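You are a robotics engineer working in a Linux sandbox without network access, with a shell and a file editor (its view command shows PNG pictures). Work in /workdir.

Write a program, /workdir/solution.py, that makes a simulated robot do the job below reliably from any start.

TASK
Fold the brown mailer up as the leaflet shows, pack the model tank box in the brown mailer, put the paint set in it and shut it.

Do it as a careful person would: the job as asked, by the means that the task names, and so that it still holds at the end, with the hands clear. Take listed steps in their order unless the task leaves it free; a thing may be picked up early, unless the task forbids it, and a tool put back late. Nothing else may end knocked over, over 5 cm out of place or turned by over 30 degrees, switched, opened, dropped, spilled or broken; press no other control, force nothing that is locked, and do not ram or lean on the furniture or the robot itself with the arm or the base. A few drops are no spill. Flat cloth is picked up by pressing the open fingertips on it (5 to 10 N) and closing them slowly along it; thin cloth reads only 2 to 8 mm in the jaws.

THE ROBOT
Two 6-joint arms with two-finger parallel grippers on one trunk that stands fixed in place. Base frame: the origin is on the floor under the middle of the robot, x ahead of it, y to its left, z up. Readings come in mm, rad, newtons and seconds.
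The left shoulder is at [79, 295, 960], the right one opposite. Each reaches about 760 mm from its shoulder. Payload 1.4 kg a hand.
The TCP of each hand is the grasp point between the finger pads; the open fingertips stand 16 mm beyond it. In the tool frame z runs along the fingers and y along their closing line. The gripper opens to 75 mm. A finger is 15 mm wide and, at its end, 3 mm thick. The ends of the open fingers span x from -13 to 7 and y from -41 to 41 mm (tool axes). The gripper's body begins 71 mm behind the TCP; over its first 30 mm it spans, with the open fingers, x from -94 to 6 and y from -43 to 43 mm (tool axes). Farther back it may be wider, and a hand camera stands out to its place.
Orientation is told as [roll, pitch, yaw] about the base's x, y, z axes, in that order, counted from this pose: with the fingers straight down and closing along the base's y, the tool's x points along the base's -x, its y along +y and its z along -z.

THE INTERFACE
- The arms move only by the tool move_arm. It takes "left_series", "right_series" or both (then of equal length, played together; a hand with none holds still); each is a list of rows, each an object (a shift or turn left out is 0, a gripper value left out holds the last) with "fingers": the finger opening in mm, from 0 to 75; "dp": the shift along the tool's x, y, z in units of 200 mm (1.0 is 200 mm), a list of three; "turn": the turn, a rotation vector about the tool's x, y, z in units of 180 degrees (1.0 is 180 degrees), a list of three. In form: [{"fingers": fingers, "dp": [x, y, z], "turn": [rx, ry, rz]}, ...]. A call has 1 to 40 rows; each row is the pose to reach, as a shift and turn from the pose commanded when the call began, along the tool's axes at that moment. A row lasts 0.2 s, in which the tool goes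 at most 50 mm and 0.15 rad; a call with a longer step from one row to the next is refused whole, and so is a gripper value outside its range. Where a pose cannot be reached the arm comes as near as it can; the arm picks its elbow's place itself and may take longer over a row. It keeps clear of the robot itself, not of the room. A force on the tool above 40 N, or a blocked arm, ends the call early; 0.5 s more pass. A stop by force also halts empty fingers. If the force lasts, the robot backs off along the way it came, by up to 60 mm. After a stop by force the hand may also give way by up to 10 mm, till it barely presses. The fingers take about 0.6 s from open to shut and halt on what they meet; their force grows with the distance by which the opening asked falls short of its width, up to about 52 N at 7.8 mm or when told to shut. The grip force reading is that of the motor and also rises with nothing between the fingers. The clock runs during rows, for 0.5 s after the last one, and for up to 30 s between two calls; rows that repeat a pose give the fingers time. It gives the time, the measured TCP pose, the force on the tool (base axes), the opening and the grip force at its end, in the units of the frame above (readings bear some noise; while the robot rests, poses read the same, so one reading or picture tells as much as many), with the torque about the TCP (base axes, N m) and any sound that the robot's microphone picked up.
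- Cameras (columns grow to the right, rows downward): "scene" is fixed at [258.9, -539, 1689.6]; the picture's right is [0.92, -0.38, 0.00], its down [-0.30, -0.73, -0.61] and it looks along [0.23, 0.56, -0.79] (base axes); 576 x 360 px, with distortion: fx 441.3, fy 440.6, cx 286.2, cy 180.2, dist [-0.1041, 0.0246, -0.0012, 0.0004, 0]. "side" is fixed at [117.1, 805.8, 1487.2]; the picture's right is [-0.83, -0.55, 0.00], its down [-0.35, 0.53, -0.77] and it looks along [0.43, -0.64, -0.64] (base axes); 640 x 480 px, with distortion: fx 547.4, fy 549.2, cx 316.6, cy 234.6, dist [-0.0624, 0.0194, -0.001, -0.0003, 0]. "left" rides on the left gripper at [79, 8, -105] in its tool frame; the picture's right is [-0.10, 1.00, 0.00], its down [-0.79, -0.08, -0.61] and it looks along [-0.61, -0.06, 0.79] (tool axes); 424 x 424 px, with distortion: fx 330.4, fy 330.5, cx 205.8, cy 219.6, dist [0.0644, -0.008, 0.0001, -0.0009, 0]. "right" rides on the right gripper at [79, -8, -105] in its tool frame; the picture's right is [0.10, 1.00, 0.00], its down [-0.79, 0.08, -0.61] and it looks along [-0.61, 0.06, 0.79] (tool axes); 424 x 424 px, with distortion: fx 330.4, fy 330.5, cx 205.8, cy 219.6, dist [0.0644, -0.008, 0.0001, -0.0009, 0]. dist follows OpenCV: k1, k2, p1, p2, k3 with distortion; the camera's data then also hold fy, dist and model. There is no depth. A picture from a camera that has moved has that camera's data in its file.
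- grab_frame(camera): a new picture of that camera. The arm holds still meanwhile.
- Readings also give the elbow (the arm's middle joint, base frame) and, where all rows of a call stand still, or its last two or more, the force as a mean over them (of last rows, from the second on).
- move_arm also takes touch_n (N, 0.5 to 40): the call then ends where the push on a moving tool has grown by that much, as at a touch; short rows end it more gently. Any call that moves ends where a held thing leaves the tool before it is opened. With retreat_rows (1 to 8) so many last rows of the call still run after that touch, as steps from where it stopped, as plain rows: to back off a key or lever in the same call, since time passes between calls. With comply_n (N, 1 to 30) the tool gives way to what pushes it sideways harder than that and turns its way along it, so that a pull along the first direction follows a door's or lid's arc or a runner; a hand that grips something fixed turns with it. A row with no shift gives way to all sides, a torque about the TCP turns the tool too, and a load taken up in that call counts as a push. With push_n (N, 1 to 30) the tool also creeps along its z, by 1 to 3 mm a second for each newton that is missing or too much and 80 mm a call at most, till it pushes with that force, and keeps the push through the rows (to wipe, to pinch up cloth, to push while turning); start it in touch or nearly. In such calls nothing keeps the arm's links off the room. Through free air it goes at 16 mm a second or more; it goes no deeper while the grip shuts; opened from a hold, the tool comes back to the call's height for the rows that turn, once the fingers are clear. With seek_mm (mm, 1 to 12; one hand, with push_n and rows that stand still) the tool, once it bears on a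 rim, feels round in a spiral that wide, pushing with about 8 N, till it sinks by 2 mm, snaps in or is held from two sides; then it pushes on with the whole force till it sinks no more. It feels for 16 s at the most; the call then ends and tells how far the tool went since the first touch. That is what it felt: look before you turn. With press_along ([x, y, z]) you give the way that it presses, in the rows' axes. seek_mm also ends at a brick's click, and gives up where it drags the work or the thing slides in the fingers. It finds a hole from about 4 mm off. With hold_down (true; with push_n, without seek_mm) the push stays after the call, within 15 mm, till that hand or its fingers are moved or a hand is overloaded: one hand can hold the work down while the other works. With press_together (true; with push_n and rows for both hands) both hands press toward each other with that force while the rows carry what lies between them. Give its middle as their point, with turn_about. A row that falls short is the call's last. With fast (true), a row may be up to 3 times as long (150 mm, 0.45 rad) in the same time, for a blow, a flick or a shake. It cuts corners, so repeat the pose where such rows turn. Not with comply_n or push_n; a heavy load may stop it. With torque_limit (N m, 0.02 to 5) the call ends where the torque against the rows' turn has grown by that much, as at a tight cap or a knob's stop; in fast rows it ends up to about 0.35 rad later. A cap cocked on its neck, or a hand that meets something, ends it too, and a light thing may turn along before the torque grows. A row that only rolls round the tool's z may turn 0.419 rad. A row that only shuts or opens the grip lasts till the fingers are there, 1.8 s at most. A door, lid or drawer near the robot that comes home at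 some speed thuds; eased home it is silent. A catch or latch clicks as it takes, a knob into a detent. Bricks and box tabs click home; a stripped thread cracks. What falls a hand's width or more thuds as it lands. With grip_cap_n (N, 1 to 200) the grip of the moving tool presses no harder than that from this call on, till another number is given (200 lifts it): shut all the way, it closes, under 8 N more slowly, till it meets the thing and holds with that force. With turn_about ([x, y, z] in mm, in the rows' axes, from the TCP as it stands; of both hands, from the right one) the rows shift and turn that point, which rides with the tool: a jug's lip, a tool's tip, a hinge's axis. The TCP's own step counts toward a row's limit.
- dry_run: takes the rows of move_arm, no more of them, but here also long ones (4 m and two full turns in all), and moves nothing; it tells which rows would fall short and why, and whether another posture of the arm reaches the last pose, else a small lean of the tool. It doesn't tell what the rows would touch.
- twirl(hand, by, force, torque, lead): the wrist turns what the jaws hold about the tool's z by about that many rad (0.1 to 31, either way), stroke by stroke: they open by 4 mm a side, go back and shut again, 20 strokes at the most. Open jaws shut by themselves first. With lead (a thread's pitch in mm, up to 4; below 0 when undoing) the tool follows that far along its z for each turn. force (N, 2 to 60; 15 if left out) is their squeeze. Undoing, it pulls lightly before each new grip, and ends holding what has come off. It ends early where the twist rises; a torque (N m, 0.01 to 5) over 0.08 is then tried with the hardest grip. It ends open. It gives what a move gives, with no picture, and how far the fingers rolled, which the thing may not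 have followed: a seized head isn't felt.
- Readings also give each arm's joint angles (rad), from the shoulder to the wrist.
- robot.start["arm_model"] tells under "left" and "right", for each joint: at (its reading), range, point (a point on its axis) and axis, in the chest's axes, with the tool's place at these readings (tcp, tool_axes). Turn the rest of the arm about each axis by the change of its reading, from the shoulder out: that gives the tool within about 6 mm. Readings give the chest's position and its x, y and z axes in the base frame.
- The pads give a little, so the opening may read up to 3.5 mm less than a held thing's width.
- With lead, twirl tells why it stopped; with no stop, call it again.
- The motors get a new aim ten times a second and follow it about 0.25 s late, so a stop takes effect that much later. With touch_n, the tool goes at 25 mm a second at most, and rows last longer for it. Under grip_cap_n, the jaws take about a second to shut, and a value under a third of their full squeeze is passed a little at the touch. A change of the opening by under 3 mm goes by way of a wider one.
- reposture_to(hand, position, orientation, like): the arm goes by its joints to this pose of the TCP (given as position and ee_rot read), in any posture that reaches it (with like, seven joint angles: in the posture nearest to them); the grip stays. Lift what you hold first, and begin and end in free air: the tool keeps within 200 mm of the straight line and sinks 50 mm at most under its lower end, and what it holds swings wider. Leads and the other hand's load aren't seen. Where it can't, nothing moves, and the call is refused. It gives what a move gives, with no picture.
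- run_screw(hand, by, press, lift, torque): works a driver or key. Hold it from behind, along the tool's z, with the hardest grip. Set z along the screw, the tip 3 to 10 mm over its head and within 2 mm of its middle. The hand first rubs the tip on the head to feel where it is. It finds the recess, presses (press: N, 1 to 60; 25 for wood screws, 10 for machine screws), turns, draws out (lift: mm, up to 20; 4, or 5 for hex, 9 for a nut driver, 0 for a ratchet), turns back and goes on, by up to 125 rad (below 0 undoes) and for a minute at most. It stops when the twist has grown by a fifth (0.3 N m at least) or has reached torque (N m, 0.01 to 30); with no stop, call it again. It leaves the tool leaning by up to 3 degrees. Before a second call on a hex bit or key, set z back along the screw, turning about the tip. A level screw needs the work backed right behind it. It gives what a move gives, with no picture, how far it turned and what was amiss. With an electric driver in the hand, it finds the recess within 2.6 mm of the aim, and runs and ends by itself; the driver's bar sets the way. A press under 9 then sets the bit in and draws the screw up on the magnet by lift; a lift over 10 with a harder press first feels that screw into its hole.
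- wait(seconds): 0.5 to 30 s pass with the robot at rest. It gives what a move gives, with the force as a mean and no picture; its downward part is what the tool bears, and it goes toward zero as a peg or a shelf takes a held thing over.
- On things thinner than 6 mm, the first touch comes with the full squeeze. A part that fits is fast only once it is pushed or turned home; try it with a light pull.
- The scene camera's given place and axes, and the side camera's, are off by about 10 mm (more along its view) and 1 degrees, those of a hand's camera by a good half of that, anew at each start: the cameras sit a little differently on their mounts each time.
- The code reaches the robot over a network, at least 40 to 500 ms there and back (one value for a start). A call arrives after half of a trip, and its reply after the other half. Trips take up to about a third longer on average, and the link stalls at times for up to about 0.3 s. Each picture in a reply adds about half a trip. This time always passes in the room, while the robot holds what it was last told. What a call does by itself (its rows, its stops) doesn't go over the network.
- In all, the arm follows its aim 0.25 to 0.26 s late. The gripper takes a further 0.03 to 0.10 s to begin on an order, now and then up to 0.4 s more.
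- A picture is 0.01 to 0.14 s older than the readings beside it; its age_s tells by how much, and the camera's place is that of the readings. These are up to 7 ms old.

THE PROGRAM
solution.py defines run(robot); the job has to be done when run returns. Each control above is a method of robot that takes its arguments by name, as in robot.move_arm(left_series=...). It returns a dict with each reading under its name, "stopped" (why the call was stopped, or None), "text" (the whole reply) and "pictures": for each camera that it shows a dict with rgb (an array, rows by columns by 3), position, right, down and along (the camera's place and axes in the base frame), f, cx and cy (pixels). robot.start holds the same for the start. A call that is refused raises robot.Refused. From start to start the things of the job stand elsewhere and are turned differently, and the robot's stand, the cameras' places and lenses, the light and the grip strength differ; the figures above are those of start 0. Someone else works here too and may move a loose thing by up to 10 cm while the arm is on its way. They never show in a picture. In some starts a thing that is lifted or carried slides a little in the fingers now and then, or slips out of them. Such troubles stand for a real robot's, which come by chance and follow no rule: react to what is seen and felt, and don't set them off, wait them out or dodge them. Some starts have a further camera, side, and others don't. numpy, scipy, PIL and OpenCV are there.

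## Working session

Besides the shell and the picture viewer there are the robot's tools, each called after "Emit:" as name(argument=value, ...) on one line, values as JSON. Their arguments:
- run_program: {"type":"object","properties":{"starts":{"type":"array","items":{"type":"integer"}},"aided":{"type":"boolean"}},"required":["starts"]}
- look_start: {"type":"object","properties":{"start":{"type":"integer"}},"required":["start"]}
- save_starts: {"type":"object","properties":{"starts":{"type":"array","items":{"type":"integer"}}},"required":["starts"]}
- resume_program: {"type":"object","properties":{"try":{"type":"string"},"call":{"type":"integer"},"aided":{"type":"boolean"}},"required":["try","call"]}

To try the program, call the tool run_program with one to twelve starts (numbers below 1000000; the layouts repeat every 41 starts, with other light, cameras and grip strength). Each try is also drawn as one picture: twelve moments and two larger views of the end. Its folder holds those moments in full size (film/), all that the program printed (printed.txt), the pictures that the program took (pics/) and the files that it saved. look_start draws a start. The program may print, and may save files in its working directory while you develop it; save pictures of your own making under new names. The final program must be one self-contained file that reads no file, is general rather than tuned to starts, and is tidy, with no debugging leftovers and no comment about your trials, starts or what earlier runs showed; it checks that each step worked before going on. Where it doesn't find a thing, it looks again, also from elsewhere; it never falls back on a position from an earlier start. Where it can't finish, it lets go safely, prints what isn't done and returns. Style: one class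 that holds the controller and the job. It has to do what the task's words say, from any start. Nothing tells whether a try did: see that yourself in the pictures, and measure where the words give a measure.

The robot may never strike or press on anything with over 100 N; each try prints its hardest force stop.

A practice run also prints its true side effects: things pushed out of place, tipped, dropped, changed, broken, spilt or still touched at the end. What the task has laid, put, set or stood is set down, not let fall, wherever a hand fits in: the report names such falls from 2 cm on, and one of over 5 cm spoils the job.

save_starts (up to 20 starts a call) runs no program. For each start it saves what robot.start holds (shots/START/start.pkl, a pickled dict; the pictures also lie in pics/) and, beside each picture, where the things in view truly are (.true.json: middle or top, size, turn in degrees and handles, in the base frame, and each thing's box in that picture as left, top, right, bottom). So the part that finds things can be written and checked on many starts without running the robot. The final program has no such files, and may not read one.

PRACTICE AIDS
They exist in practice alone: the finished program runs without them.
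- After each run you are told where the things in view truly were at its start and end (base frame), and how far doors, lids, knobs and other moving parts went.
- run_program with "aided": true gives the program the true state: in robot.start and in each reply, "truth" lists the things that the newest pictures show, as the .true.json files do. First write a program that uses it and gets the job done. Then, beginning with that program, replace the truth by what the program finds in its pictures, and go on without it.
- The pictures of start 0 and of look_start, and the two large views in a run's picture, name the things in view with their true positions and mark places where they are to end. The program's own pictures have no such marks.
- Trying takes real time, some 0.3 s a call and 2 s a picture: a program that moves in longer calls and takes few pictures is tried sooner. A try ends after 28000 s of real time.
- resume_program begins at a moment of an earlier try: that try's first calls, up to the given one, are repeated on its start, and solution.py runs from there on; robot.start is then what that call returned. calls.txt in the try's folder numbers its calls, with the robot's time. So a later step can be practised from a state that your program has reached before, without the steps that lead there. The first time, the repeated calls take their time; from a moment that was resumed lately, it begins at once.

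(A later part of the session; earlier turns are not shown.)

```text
truly, at the end (base frame, mm): brown mailer middle [341.0, -28.0, 752.0], turned -141.0 degrees; model tank box middle [317.0, 398.0, 760.0], turned 35.0 degrees; brown mailer inside top [343.0, -31.0, 753.0], turned -141.0 degrees; paint set middle [646.0, -247.0, 758.0], turned -62.0 degrees; brown mailer right lid wing middle [365.0, -216.0, 752.0], turned to 0.1 degrees (shut 90.0, open 0.0); brown mailer right back ear middle [307.0, -158.0, 752.0], turned to 0.1 degrees (shut 90.0, open 0.0); brown mailer right inner wall middle [196.0, -144.0, 752.0], turned to -0.0 degrees (shut 90.0, open 0.0); brown mailer right wall top middle [222.0, -123.0, 752.0], turned to -0.0 degrees (shut 90.0, open 0.0); brown mailer lid middle [443.0, -154.0, 752.0], turned to -0.0 degrees (shut 90.0, open 0.0); brown mailer right outer wall middle [248.0, -102.0, 752.0], turned to 0.0 degrees (shut 90.0, open 0.0); brown mailer tuck flap middle [491.0, -214.0, 752.0], turned to 0.0 degrees (shut 90.0, open 0.0); brown mailer back wall middle [392.0, -92.0, 752.0], turned to 0.0 degrees (shut 90.0, open 0.0); brown mailer left front ear middle [374.0, 103.0, 752.0], turned to 0.0 degrees (shut 90.0, open 0.0); brown mailer right front ear middle [206.0, -32.0, 752.0], turned to 0.1 degrees (shut 90.0, open 0.0); brown mailer front wall middle [290.0, 36.0, 752.0], turned to 0.4 degrees (shut 90.0, open 0.0); brown mailer left lid wing middle [520.0, -92.0, 752.0], turned to 0.1 degrees (shut 90.0, open 0.0)
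truly, parts that move: brown mailer tuck flap turns from 90 (shut) to 0 (open) degrees: -0 at the start, -0 to -0 on the way, 0 at the end; brown mailer left lid wing turns from 90 (shut) to 0 (open) degrees: 0 at the start, 0 to 0.1 on the way, 0.1 at the end; brown mailer lid turns from 90 (shut) to 0 (open) degrees: -0 at the start, -0 to -0 on the way, -0 at the end; brown mailer right front ear turns from 90 (shut) to 0 (open) degrees: -0 at the start, -0 to 0.2 on the way, 0.1 at the end; brown mailer right inner wall turns from 90 (shut) to 0 (open) degrees: -0 at the start, -0 to -0 on the way, -0 at the end; brown mailer right lid wing turns from 90 (shut) to 0 (open) degrees: 0 at the start, 0 to 0.1 on the way, 0.1 at the end; brown mailer right wall top turns from 90 (shut) to 0 (open) degrees: -0 at the start, -0 to -0 on the way, -0 at the end; brown mailer right outer wall turns from 90 (shut) to 0 (open) degrees: -0 at the start, -0 to 0.1 on the way, 0 at the end
Not done: lay the blank out; raise the front wall; raise the back wall; close the right side; close the left side; pack the model tank box; pack the p troubles 4

start 64: the program ran to its end; ended at 1298 s after 692 calls; force stops 1, the hardest at 40 N; side effects: none; picture: runs/068_start64/film.png
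truly, at the start (base frame, mm): brown mailer middle [367.0, -165.0, 751.0], turned -83.0 degrees; model tank box middle [512.0, 138.0, 760.0], turned 85.0 degrees; brown mailer inside top [371.0, -164.0, 753.0], turned -83.0 degrees; paint set middle [607.0, -278.0, 758.0], turned 28.0 degrees; brown mailer right inner wall middle [391.0, -349.0, 751.0], turned to -0.0 degrees (shut 90.0, open 0.0); brown mailer right front ear middle [301.0, -282.0, 751.0], turned to -0.0 degrees (shut 90.0, open 0.0); brown mailer right wall top middle [387.0, -316.0, 751.0], turned to -0.0 degrees (shut 90.0, open 0.0); brown mailer right outer wall middle [383.0, -283.0, 751.0], turned to -0.0 degrees (shut 90.0, open 0.0); mailer leaflet middle [683.0, 263.0, 883.0], turned -87.0 degrees; brown mailer front wall middle [286.0, -175.0, 751.0], turned to 0.0 degrees (shut 90.0, open 0.0); brown mailer right back ear middle [461.0, -261.0, 751.0], turned to 0.0 degrees (shut 90.0, open 0.0); brown mailer left inner wall middle [344.0, 20.0, 751.0], turned to -0.0 degrees (shut 90.0, open 0.0)
truly, at the end (base frame, mm): brown mailer middle [373.0, -119.0, 751.0], turned -97.0 degrees; model tank box middle [512.0, 138.0, 760.0], turned 85.0 degrees; brown mailer inside top [377.0, -119.0, 753.0], turned -97.0 degrees; paint set middle [607.0, -278.0, 758.0], turned 28.0 degrees; brown mailer right lid wing middle [417.0, -224.0, 862.0], turned to 0.6 degrees (shut 90.0, open 0.0); brown mailer right wall top middle [362.0, -203.0, 813.0], turned to 87.2 degrees (shut 90.0, open 0.0); brown mailer right front ear middle [334.0, -200.0, 780.0], turned to 89.4 degrees (shut 90.0, open 0.0); brown mailer right outer wall middle [362.0, -207.0, 782.0], turned to 89.5 degrees (shut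 90.0, open 0.0); brown mailer right inner wall middle [363.0, -200.0, 783.0], turned to 92.2 degrees (shut 90.0, open 0.0); brown mailer right back ear middle [392.0, -207.0, 782.0], turned to 89.4 degrees (shut 90.0, open 0.0); brown mailer tuck flap middle [433.0, -126.0, 939.0], turned to 0.1 degrees (shut 90.0, open 0.0); brown mailer lid middle [429.0, -126.0, 862.0], turned to 0.1 degrees (shut 90.0, open 0.0); brown mailer front wall middle [322.0, -112.0, 782.0], turned to 90.4 degrees (shut 90.0, open 0.0); brown mailer back wall middle [425.0, -125.0, 782.0], turned to 87.0 degrees (shut 90.0, open 0.0); brown mailer left wall top middle [383.0, -34.0, 812.0], turned to 92.7 degrees (shut 90.0, open 0.0); brown mailer left inner wall middle [383.0, -38.0, 783.0], turned to 86.6 degrees (shut 90.0, open 0.0)
truly, parts that move: brown mailer right inner wall turns from 90 (shut) to 0 (open) degrees: -0 at the start, -0.1 to 108.7 on the way, 92.2 at the end; brown mailer right front ear turns from 90 (shut) to 0 (open) degrees: -0 at the start, -0 to 165.5 on the way, 89.4 at the end; brown mailer right wall top turns from 90 (shut) to 0 (open) degrees: -0 at the start, -0.1 to 94.6 on the way, 87.2 at the end; brown mailer right outer wall turns from 90 (shut) to 0 (open) degrees: -0 at the start, -0.1 to 90.4 on the way, 89.5 at the end; brown mailer front wall turns from 90 (shut) to 0 (open) degrees: 0 at the start, 0 to 130.8 on the way, 90.4 at the end; brown mailer right back ear turns from 90 (shut) to 0 (open) degrees: 0 at the start, -61.4 to 170.7 on the way, 89.4 at the end; brown mailer left inner wall turns from 90 (shut) to 0 (open) degrees: -0 at the start, -0 to 107.7 on the way, 86.6 at the end; brown mailer back wall turns from 90 (shut) to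 0 (open) degrees: -0 at the start, -0.1 to 158 on the way, 87 at the end
Not done: close the left side; pack the model tank box; pack the paint set; fold the left wing; fold the right wing; shut the lid. troubles 7

start 52: the program ran to its end; ended at 1505 s after 780 calls; force stops 0; side effects: none; picture: runs/068_start52/film.png
truly, at the start (base frame, mm): brown mailer middle [391.0, 108.0, 751.0], turned -103.0 degrees; model tank box middle [483.0, 381.0, 760.0], turned -79.0 degrees; brown mailer inside top [395.0, 107.0, 753.0], turned -103.0 degrees; paint set middle [536.0, -116.0, 758.0], turned 102.0 degrees; brown mailer left front ear middle [337.0, 231.0, 751.0], turned to -0.0 degrees (shut 90.0, open 0.0); brown mailer left inner wall middle [433.0, 289.0, 751.0], turned to -0.0 degrees (shut 90.0, open 0.0); brown mailer right inner wall middle [349.0, -73.0, 751.0], turned to -0.0 degrees (shut 90.0, open 0.0); brown mailer left wall top middle [425.0, 257.0, 751.0], turned to -0.0 degrees (shut 90.0, open 0.0); brown mailer left outer wall middle [418.0, 224.0, 751.0], turned to -0.0 degrees (shut 90.0, open 0.0); brown mailer right wall top middle [357.0, -41.0, 751.0], turned to -0.0 degrees (shut 90.0, open 0.0); brown mailer right outer wall middle [364.0, -8.0, 751.0], turned to -0.0 degrees (shut 90.0, open 0.0); brown mailer front wall middle [311.0, 127.0, 751.0], turned to 0.0 degrees (shut 90.0, open 0.0)
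truly, at the end (base frame, mm): brown mailer middle [393.0, -27.0, 751.0], turned -108.0 degrees; model tank box middle [400.0, -28.0, 763.0], turned -108.0 degrees; paint set middle [397.0, -34.0, 782.0], turned 72.0 degrees; brown mailer right wall top middle [367.0, -108.0, 813.0], turned to 83.7 degrees (shut 90.0, open 0.0); brown mailer right outer wall middle [366.0, -111.0, 782.0], turned to 89.6 degrees (shut 90.0, open 0.0); brown mailer right inner wall middle [368.0, -104.0, 784.0], turned to 95.6 degrees (shut 90.0, open 0.0); brown mailer right back ear middle [394.0, -117.0, 780.0], turned to 89.5 degrees (shut 90.0, open 0.0); brown mailer right lid wing middle [371.0, -98.0, 788.0], turned to 97.7 degrees (shut 90.0, open 0.0); brown mailer left front ear middle [387.0, 64.0, 783.0], turned to 89.8 degrees (shut 90.0, open 0.0); brown mailer left wall top middle [418.0, 54.0, 813.0], turned to 85.1 degrees (shut 90.0, open 0.0); brown mailer left outer wall middle [420.0, 58.0, 782.0], turned to 89.6 degrees (shut 90.0, open 0.0); brown mailer left inner wall middle [417.0, 51.0, 783.0], turned to 94.2 degrees (shut 90.0, open 0.0); brown mailer left lid wing middle [417.0, 46.0, 788.0], turned to 91.1 degrees (shut 90.0, open 0.0); brown mailer lid middle [393.0, -27.0, 810.0], turned to 91.4 degrees (shut 90.0, open 0.0); brown mailer left back ear middle [445.0, 46.0, 780.0], turned to 89.5 degrees (shut 90.0, open 0.0); brown mailer back wall middle [441.0, -42.0, 782.0], turned to 91.2 degrees (shut 90.0, open 0.0)
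truly, parts that move: brown mailer left front ear turns from 90 (shut) to 0 (open) degrees: -0 at the start, -1.4 to 167.6 on the way, 89.8 at the end; brown mailer left inner wall turns from 90 (shut) to 0 (open) degrees: -0 at the start, -0 to 110.9 on the way, 94.2 at the end; brown mailer right inner wall turns from 90 (shut) to 0 (open) degrees: -0 at the start, -0 to 109.9 on the way, 95.6 at the end; brown mailer left wall top turns from 90 (shut) to 0 (open) degrees: -0 at the start, -0.4 to 96.2 on the way, 85.1 at the end; brown mailer left outer wall turns from 90 (shut) to 0 (open) degrees: -0 at the start, -0 to 90.4 on the way, 89.6 at the end; brown mailer right wall top turns from 90 (shut) to 0 (open) degrees: -0 at the start, -0 to 92.9 on the way, 83.7 at the end; brown mailer right outer wall turns from 90 (shut) to 0 (open) degrees: -0 at the start, -0 to 90.4 on the way, 89.6 at the end; brown mailer front wall turns from 90 (shut) to 0 (open) degrees: 0 at the start, 0 to 129.9 on the way, 82.7 at the end
Not done: shut the lid. troubles 6

start 57: the program ran to its end; ended at 101 s after 61 calls; force stops 0; side effects: none; picture: runs/068_start57/film.png
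truly, at the start (base frame, mm): brown mailer middle [387.0, 73.0, 751.0], turned -100.0 degrees; model tank box middle [291.0, 315.0, 760.0], turned 15.0 degrees; brown mailer inside top [391.0, 72.0, 753.0], turned -100.0 degrees; paint set middle [561.0, -141.0, 758.0], turned 175.0 degrees; brown mailer left front ear middle [326.0, 193.0, 751.0], turned to -0.0 degrees (shut 90.0, open 0.0); brown mailer left outer wall middle [407.0, 190.0, 751.0], turned to -0.0 degrees (shut 90.0, open 0.0); brown mailer left wall top middle [413.0, 224.0, 751.0], turned to -0.0 degrees (shut 90.0, open 0.0); brown mailer left inner wall middle [419.0, 256.0, 751.0], turned to -0.0 degrees (shut 90.0, open 0.0); brown mailer front wall middle [307.0, 87.0, 751.0], turned to 0.0 degrees (shut 90.0, open 0.0); brown mailer left back ear middle [485.0, 165.0, 751.0], turned to 0.0 degrees (shut 90.0, open 0.0); brown mailer back wall middle [468.0, 59.0, 751.0], turned to -0.0 degrees (shut 90.0, open 0.0); brown mailer right front ear middle [289.0, -19.0, 751.0], turned to -0.0 degrees (shut 90.0, open 0.0); brown mailer left lid wing middle [564.0, 143.0, 751.0], turned to 0.0 degrees (shut 90.0, open 0.0); brown mailer right outer wall middle [367.0, -44.0, 751.0], turned to -0.0 degrees (shut 90.0, open 0.0); brown mailer lid middle [547.0, 45.0, 751.0], turned to -0.0 degrees (shut 90.0, open 0.0); brown mailer right back ear middle [448.0, -47.0, 751.0], turned to 0.0 degrees (shut 90.0, open 0.0)
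truly, at the end (base frame, mm): brown mailer middle [387.0, 73.0, 751.0], turned -100.0 degrees; model tank box middle [291.0, 315.0, 760.0], turned 15.0 degrees; brown mailer inside top [391.0, 72.0, 753.0], turned -100.0 degrees; paint set middle [561.0, -141.0, 758.0], turned 175.0 degrees; brown mailer left front ear middle [326.0, 193.0, 751.0], turned to -0.0 degrees (shut 90.0, open 0.0); brown mailer left inner wall middle [419.0, 256.0, 751.0], turned to -0.0 degrees (shut 90.0, open 0.0); brown mailer left wall top middle [413.0, 224.0, 751.0], turned to -0.0 degrees (shut 90.0, open 0.0); brown mailer left outer wall middle [407.0, 190.0, 751.0], turned to -0.0 degrees (shut 90.0, open 0.0); brown mailer right inner wall middle [355.0, -110.0, 751.0], turned to -0.0 degrees (shut 90.0, open 0.0); brown mailer front wall middle [307.0, 87.0, 751.0], turned to 0.0 degrees (shut 90.0, open 0.0); brown mailer left back ear middle [485.0, 165.0, 751.0], turned to 0.0 degrees (shut 90.0, open 0.0); brown mailer right wall top middle [361.0, -78.0, 751.0], turned to -0.0 degrees (shut 90.0, open 0.0); brown mailer right outer wall middle [367.0, -44.0, 751.0], turned to -0.0 degrees (shut 90.0, open 0.0); mailer leaflet middle [605.0, 436.0, 883.0], turned -91.0 degrees; brown mailer right front ear middle [289.0, -19.0, 751.0], turned to -0.0 degrees (shut 90.0, open 0.0); brown mailer right back ear middle [448.0, -47.0, 751.0], turned to 0.0 degrees (shut 90.0, open 0.0)
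truly, parts that move: brown mailer left front ear turns from 90 (shut) to 0 (open) degrees: -0 at the start, -0 to -0 on the way, -0 at the end; brown mailer left outer wall turns from 90 (shut) to 0 (open) degrees: -0 at the start, -0 to -0 on the way, -0 at the end; brown mailer left wall top turns from 90 (shut) to 0 (open) degrees: -0 at the start, -0 to -0 on the way, -0 at the end; brown mailer left inner wall turns from 90 (shut) to 0 (open) degrees: -0 at the start, -0 to -0 on the way, -0 at the end; brown mailer front wall turns from 90 (shut) to 0 (open) degrees: 0 at the start, 0 to 0 on the way, 0 at the end; brown mailer left back ear turns from 90 (shut) to 0 (open) degrees: 0 at the start, 0 to 0 on the way, 0 at the end; brown mailer back wall turns from 90 (shut) to 0 (open) degrees: -0 at the start, -0 to -0 on the way, -0 at the end; brown mailer right front ear turns from 90 (shut) to 0 (open) degrees: -0 at the start, -0 to -0 on the way, -0 at the end
Not done: make room; lay the blank out; raise the front wall; raise the back wall; close the right side; close the left side; pack the model tank box; troubles 4

start 55: the program ran to its end; ended at 1088 s after 597 calls; force stops 0; side effects: none; picture: runs/068_start55/film.png
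truly, at the start (base frame, mm): brown mailer middle [458.0, 8.0, 751.0], turned -67.0 degrees; model tank box middle [633.0, 314.0, 760.0], turned -71.0 degrees; brown mailer inside top [462.0, 9.0, 753.0], turned -67.0 degrees; paint set middle [773.0, -122.0, 758.0], turned 55.0 degrees; brown mailer left inner wall middle [387.0, 179.0, 751.0], turned to -0.0 degrees (shut 90.0, open 0.0); brown mailer left wall top middle [399.0, 149.0, 751.0], turned to -0.0 degrees (shut 90.0, open 0.0); brown mailer front wall middle [383.0, -24.0, 751.0], turned to 0.0 degrees (shut 90.0, open 0.0); brown mailer left outer wall middle [412.0, 118.0, 751.0], turned to -0.0 degrees (shut 90.0, open 0.0); brown mailer left front ear middle [342.0, 76.0, 751.0], turned to -0.0 degrees (shut 90.0, open 0.0); brown mailer right front ear middle [425.0, -122.0, 751.0], turned to -0.0 degrees (shut 90.0, open 0.0); brown mailer left back ear middle [491.0, 138.0, 751.0], turned to 0.0 degrees (shut 90.0, open 0.0); brown mailer right outer wall middle [504.0, -102.0, 751.0], turned to -0.0 degrees (shut 90.0, open 0.0); brown mailer left lid wing middle [570.0, 162.0, 751.0], turned to 0.0 degrees (shut 90.0, open 0.0); brown mailer right wall top middle [517.0, -133.0, 751.0], turned to -0.0 degrees (shut 90.0, open 0.0); brown mailer back wall middle [534.0, 39.0, 751.0], turned to -0.0 degrees (shut 90.0, open 0.0); brown mailer right inner wall middle [529.0, -164.0, 751.0], turned to -0.0 degrees (shut 90.0, open 0.0)
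truly, at the end (base frame, mm): brown mailer middle [430.0, 13.0, 751.0], turned -45.0 degrees; model tank box middle [634.0, 315.0, 760.0], turned -71.0 degrees; brown mailer inside top [433.0, 16.0, 753.0], turned -45.0 degrees; paint set middle [773.0, -122.0, 758.0], turned 55.0 degrees; brown mailer left lid wing middle [401.0, 125.0, 862.0], turned to 0.9 degrees (shut 90.0, open 0.0); brown mailer left wall top middle [369.0, 73.0, 813.0], turned to 89.9 degrees (shut 90.0, open 0.0); brown mailer left back ear middle [391.0, 95.0, 782.0], turned to 89.4 degrees (shut 90.0, open 0.0); brown mailer left outer wall middle [367.0, 75.0, 782.0], turned to 89.5 degrees (shut 90.0, open 0.0); brown mailer left inner wall middle [372.0, 70.0, 783.0], turned to 89.4 degrees (shut 90.0, open 0.0); brown mailer left front ear middle [349.0, 52.0, 781.0], turned to 89.4 degrees (shut 90.0, open 0.0); brown mailer tuck flap middle [476.0, 59.0, 939.0], turned to -0.6 degrees (shut 90.0, open 0.0); brown mailer right front ear middle [470.0, -68.0, 781.0], turned to 89.4 degrees (shut 90.0, open 0.0); brown mailer lid middle [472.0, 55.0, 862.0], turned to 0.2 degrees (shut 90.0, open 0.0); brown mailer front wall middle [394.0, -24.0, 782.0], turned to 89.8 degrees (shut 90.0, open 0.0); brown mailer right wall top middle [490.0, -47.0, 813.0], turned to 85.5 degrees (shut 90.0, open 0.0); brown mailer right outer wall middle [493.0, -50.0, 782.0], turned to 89.5 degrees (shut 90.0, open 0.0)
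truly, parts that move: brown mailer left inner wall turns from 90 (shut) to 0 (open) degrees: -0 at the start, -0 to 109.5 on the way, 89.4 at the end; brown mailer left wall top turns from 90 (shut) to 0 (open) degrees: -0 at the start, -0.4 to 97.6 on the way, 89.9 at the end; brown mailer front wall turns from 90 (shut) to 0 (open) degrees: 0 at the start, 0 to 129.9 on the way, 89.8 at the end; brown mailer left outer wall turns from 90 (shut) to 0 (open) degrees: -0 at the start, -0 to 90.4 on the way, 89.5 at the end; brown mailer left front ear turns from 90 (shut) to 0 (open) degrees: -0 at the start, -1.3 to 167.8 on the way, 89.4 at the end; brown mailer right front ear turns from 90 (shut) to 0 (open) degrees: -0 at the start, -0 to 167.5 on the way, 89.4 at the end; brown mailer left back ear turns from 90 (shut) to 0 (open) degrees: 0 at the start, -33.8 to 172 on the way, 89.4 at the end; brown mailer right outer wall turns from 90 (shut) to 0 (open) degrees: -0 at the start, -0 to 90.4 on the way, 89.5 at the end
Not done: pack the model tank box; pack the paint set; fold the left wing; fold the right wing; shut the lid. troubles 6

start 66: the program ran to its end; ended at 1175 s after 633 calls; force stops 0; side effects: none; picture: runs/068_start66/film.png
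truly, at the start (base frame, mm): brown mailer middle [330.0, 101.0, 751.0], turned -98.0 degrees; model tank box middle [378.0, 413.0, 760.0], turned 142.0 degrees; brown mailer inside top [334.0, 100.0, 753.0], turned -98.0 degrees; paint set middle [457.0, -197.0, 758.0], turned 173.0 degrees; brown mailer left wall top middle [350.0, 252.0, 751.0], turned to -0.0 degrees (shut 90.0, open 0.0); brown mailer left inner wall middle [354.0, 285.0, 751.0], turned to -0.0 degrees (shut 90.0, open 0.0); brown mailer right wall top middle [310.0, -51.0, 751.0], turned to -0.0 degrees (shut 90.0, open 0.0); brown mailer right inner wall middle [305.0, -83.0, 751.0], turned to -0.0 degrees (shut 90.0, open 0.0); brown mailer left outer wall middle [345.0, 219.0, 751.0], turned to -0.0 degrees (shut 90.0, open 0.0); brown mailer right outer wall middle [314.0, -17.0, 751.0], turned to -0.0 degrees (shut 90.0, open 0.0); brown mailer right front ear middle [236.0, 5.0, 751.0], turned to -0.0 degrees (shut 90.0, open 0.0); brown mailer left back ear middle [424.0, 197.0, 751.0], turned to 0.0 degrees (shut 90.0, open 0.0); brown mailer left front ear middle [264.0, 218.0, 751.0], turned to -0.0 degrees (shut 90.0, open 0.0); brown mailer right back ear middle [395.0, -16.0, 751.0], turned to 0.0 degrees (shut 90.0, open 0.0); brown mailer left lid wing middle [504.0, 178.0, 751.0], turned to 0.0 degrees (shut 90.0, open 0.0); brown mailer front wall middle [249.0, 112.0, 751.0], turned to 0.0 degrees (shut 90.0, open 0.0)
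truly, at the end (base frame, mm): brown mailer middle [374.0, -7.0, 751.0], turned -102.0 degrees; model tank box middle [377.0, -4.0, 763.0], turned 82.0 degrees; paint set middle [378.0, -7.0, 782.0], turned -103.0 degrees; brown mailer right wall top middle [356.0, -90.0, 813.0], turned to 85.9 degrees (shut 90.0, open 0.0); brown mailer left wall top middle [392.0, 77.0, 813.0], turned to 85.6 degrees (shut 90.0, open 0.0); brown mailer right outer wall middle [355.0, -93.0, 782.0], turned to 89.5 degrees (shut 90.0, open 0.0); brown mailer left front ear middle [360.0, 84.0, 783.0], turned to 89.5 degrees (shut 90.0, open 0.0); brown mailer right front ear middle [324.0, -83.0, 783.0], turned to 89.5 degrees (shut 90.0, open 0.0); brown mailer right inner wall middle [357.0, -86.0, 783.0], turned to 93.4 degrees (shut 90.0, open 0.0); brown mailer right lid wing middle [360.0, -78.0, 788.0], turned to 101.2 degrees (shut 90.0, open 0.0); brown mailer left outer wall middle [393.0, 80.0, 782.0], turned to 89.5 degrees (shut 90.0, open 0.0); brown mailer left inner wall middle [391.0, 73.0, 783.0], turned to 93.7 degrees (shut 90.0, open 0.0); brown mailer left lid wing middle [391.0, 65.0, 788.0], turned to 99.8 degrees (shut 90.0, open 0.0); brown mailer lid middle [374.0, -7.0, 810.0], turned to 91.4 degrees (shut 90.0, open 0.0); brown mailer front wall middle [320.0, 5.0, 781.0], turned to 82.8 degrees (shut 90.0, open 0.0); brown mailer tuck flap middle [326.0, 4.0, 781.0], turned to 88.0 degrees (shut 90.0, open 0.0)
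truly, parts that move: brown mailer left wall top turns from 90 (shut) to 0 (open) degrees: -0 at the start, -0.4 to 98.7 on the way, 85.6 at the end; brown mailer left inner wall turns from 90 (shut) to 0 (open) degrees: -0 at the start, -0 to 112.5 on the way, 93.7 at the end; brown mailer right wall top turns from 90 (shut) to 0 (open) degrees: -0 at the start, -0 to 93.9 on the way, 85.9 at the end; brown mailer right inner wall turns from 90 (shut) to 0 (open) degrees: -0 at the start, -0 to 110.2 on the way, 93.4 at the end; brown mailer left outer wall turns from 90 (shut) to 0 (open) degrees: -0 at the start, -0.1 to 90.4 on the way, 89.5 at the end; brown mailer right outer wall turns from 90 (shut) to 0 (open) degrees: -0 at the start, -0 to 90.4 on the way, 89.5 at the end; brown mailer right front ear turns from 90 (shut) to 0 (open) degrees: -0 at the start, -0 to 167 on the way, 89.5 at the end; brown mailer left back ear turns from 90 (shut) to 0 (open) degrees: 0 at the start, -33.7 to 172 on the way, 89.5 at the end
The mailer is folded, packed and shut. troubles 3

start 71: the program ran to its end; ended at 1047 s after 587 calls; force stops 0; side effects: none; picture: runs/068_start71/film.png
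truly, at the start (base frame, mm): brown mailer middle [289.0, 29.0, 751.0], turned -111.0 degrees; model tank box middle [376.0, 435.0, 760.0], turned -77.0 degrees; brown mailer inside top [293.0, 28.0, 753.0], turned -111.0 degrees; paint set middle [573.0, -122.0, 758.0], turned -64.0 degrees; brown mailer left front ear middle [251.0, 158.0, 751.0], turned to -0.0 degrees (shut 90.0, open 0.0); brown mailer left outer wall middle [331.0, 140.0, 751.0], turned to -0.0 degrees (shut 90.0, open 0.0); brown mailer left wall top middle [343.0, 172.0, 751.0], turned to -0.0 degrees (shut 90.0, open 0.0); brown mailer left inner wall middle [354.0, 203.0, 751.0], turned to -0.0 degrees (shut 90.0, open 0.0); brown mailer left back ear middle [402.0, 101.0, 751.0], turned to 0.0 degrees (shut 90.0, open 0.0); brown mailer front wall middle [212.0, 58.0, 751.0], turned to 0.0 degrees (shut 90.0, open 0.0); brown mailer back wall middle [366.0, 0.0, 751.0], turned to -0.0 degrees (shut 90.0, open 0.0); brown mailer left lid wing middle [476.0, 65.0, 751.0], turned to 0.0 degrees (shut 90.0, open 0.0); brown mailer lid middle [441.0, -28.0, 751.0], turned to -0.0 degrees (shut 90.0, open 0.0); brown mailer right back ear middle [326.0, -100.0, 751.0], turned to 0.0 degrees (shut 90.0, open 0.0); brown mailer right lid wing middle [406.0, -121.0, 751.0], turned to 0.0 degrees (shut 90.0, open 0.0); brown mailer tuck flap middle [513.0, -55.0, 751.0], turned to -0.0 degrees (shut 90.0, open 0.0)
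truly, at the end (base frame, mm): brown mailer middle [391.0, 25.0, 751.0], turned -127.0 degrees; model tank box middle [396.0, 25.0, 763.0], turned 54.0 degrees; paint set middle [530.0, -162.0, 758.0], turned -67.0 degrees; brown mailer right lid wing middle [383.0, -93.0, 862.0], turned to 1.6 degrees (shut 90.0, open 0.0); brown mailer left front ear middle [419.0, 111.0, 781.0], turned to 89.4 degrees (shut 90.0, open 0.0); brown mailer left wall top middle [443.0, 94.0, 813.0], turned to 85.7 degrees (shut 90.0, open 0.0); brown mailer left outer wall middle [445.0, 96.0, 782.0], turned to 89.5 degrees (shut 90.0, open 0.0); brown mailer front wall middle [350.0, 57.0, 782.0], turned to 89.4 degrees (shut 90.0, open 0.0); brown mailer left inner wall middle [440.0, 90.0, 783.0], turned to 93.6 degrees (shut 90.0, open 0.0); brown mailer right wall top middle [340.0, -43.0, 813.0], turned to 86.8 degrees (shut 90.0, open 0.0); brown mailer right back ear middle [366.0, -62.0, 783.0], turned to 89.6 degrees (shut 90.0, open 0.0); brown mailer right outer wall middle [338.0, -45.0, 782.0], turned to 89.5 degrees (shut 90.0, open 0.0); brown mailer right inner wall middle [342.0, -40.0, 783.0], turned to 92.5 degrees (shut 90.0, open 0.0); brown mailer left lid wing middle [503.0, 66.0, 862.0], turned to 0.9 degrees (shut 90.0, open 0.0); brown mailer left back ear middle [469.0, 74.0, 783.0], turned to 89.6 degrees (shut 90.0, open 0.0); brown mailer tuck flap middle [452.0, -20.0, 938.0], turned to -0.1 degrees (shut 90.0, open 0.0)
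truly, parts that move: brown mailer left front ear turns from 90 (shut) to 0 (open) degrees: -0 at the start, -1.3 to 166.4 on the way, 89.4 at the end; brown mailer left outer wall turns from 90 (shut) to 0 (open) degrees: -0 at the start, -0 to 90.4 on the way, 89.5 at the end; brown mailer left wall top turns from 90 (shut) to 0 (open) degrees: -0 at the start, -0.4 to 92.5 on the way, 85.7 at the end; brown mailer left inner wall turns from 90 (shut) to 0 (open) degrees: -0 at the start, -0 to 111.4 on the way, 93.6 at the end; brown mailer left back ear turns from 90 (shut) to 0 (open) degrees: 0 at the start, -32.8 to 172 on the way, 89.6 at the end; brown mailer front wall turns from 90 (shut) to 0 (open) degrees: 0 at the start, 0 to 130.3 on the way, 89.4 at the end; brown mailer back wall turns from 90 (shut) to 0 (open) degrees: -0 at the start, -0.1 to 151 on the way, 83 at the end; brown mailer left lid wing turns from 90 (shut) to 0 (open) degrees: 0 at the start, 0 to 1.3 on the way, 0.9 at the end
Not done: pack the paint set; fold the left wing; fold the right wing; shut the lid. troubles 6
```

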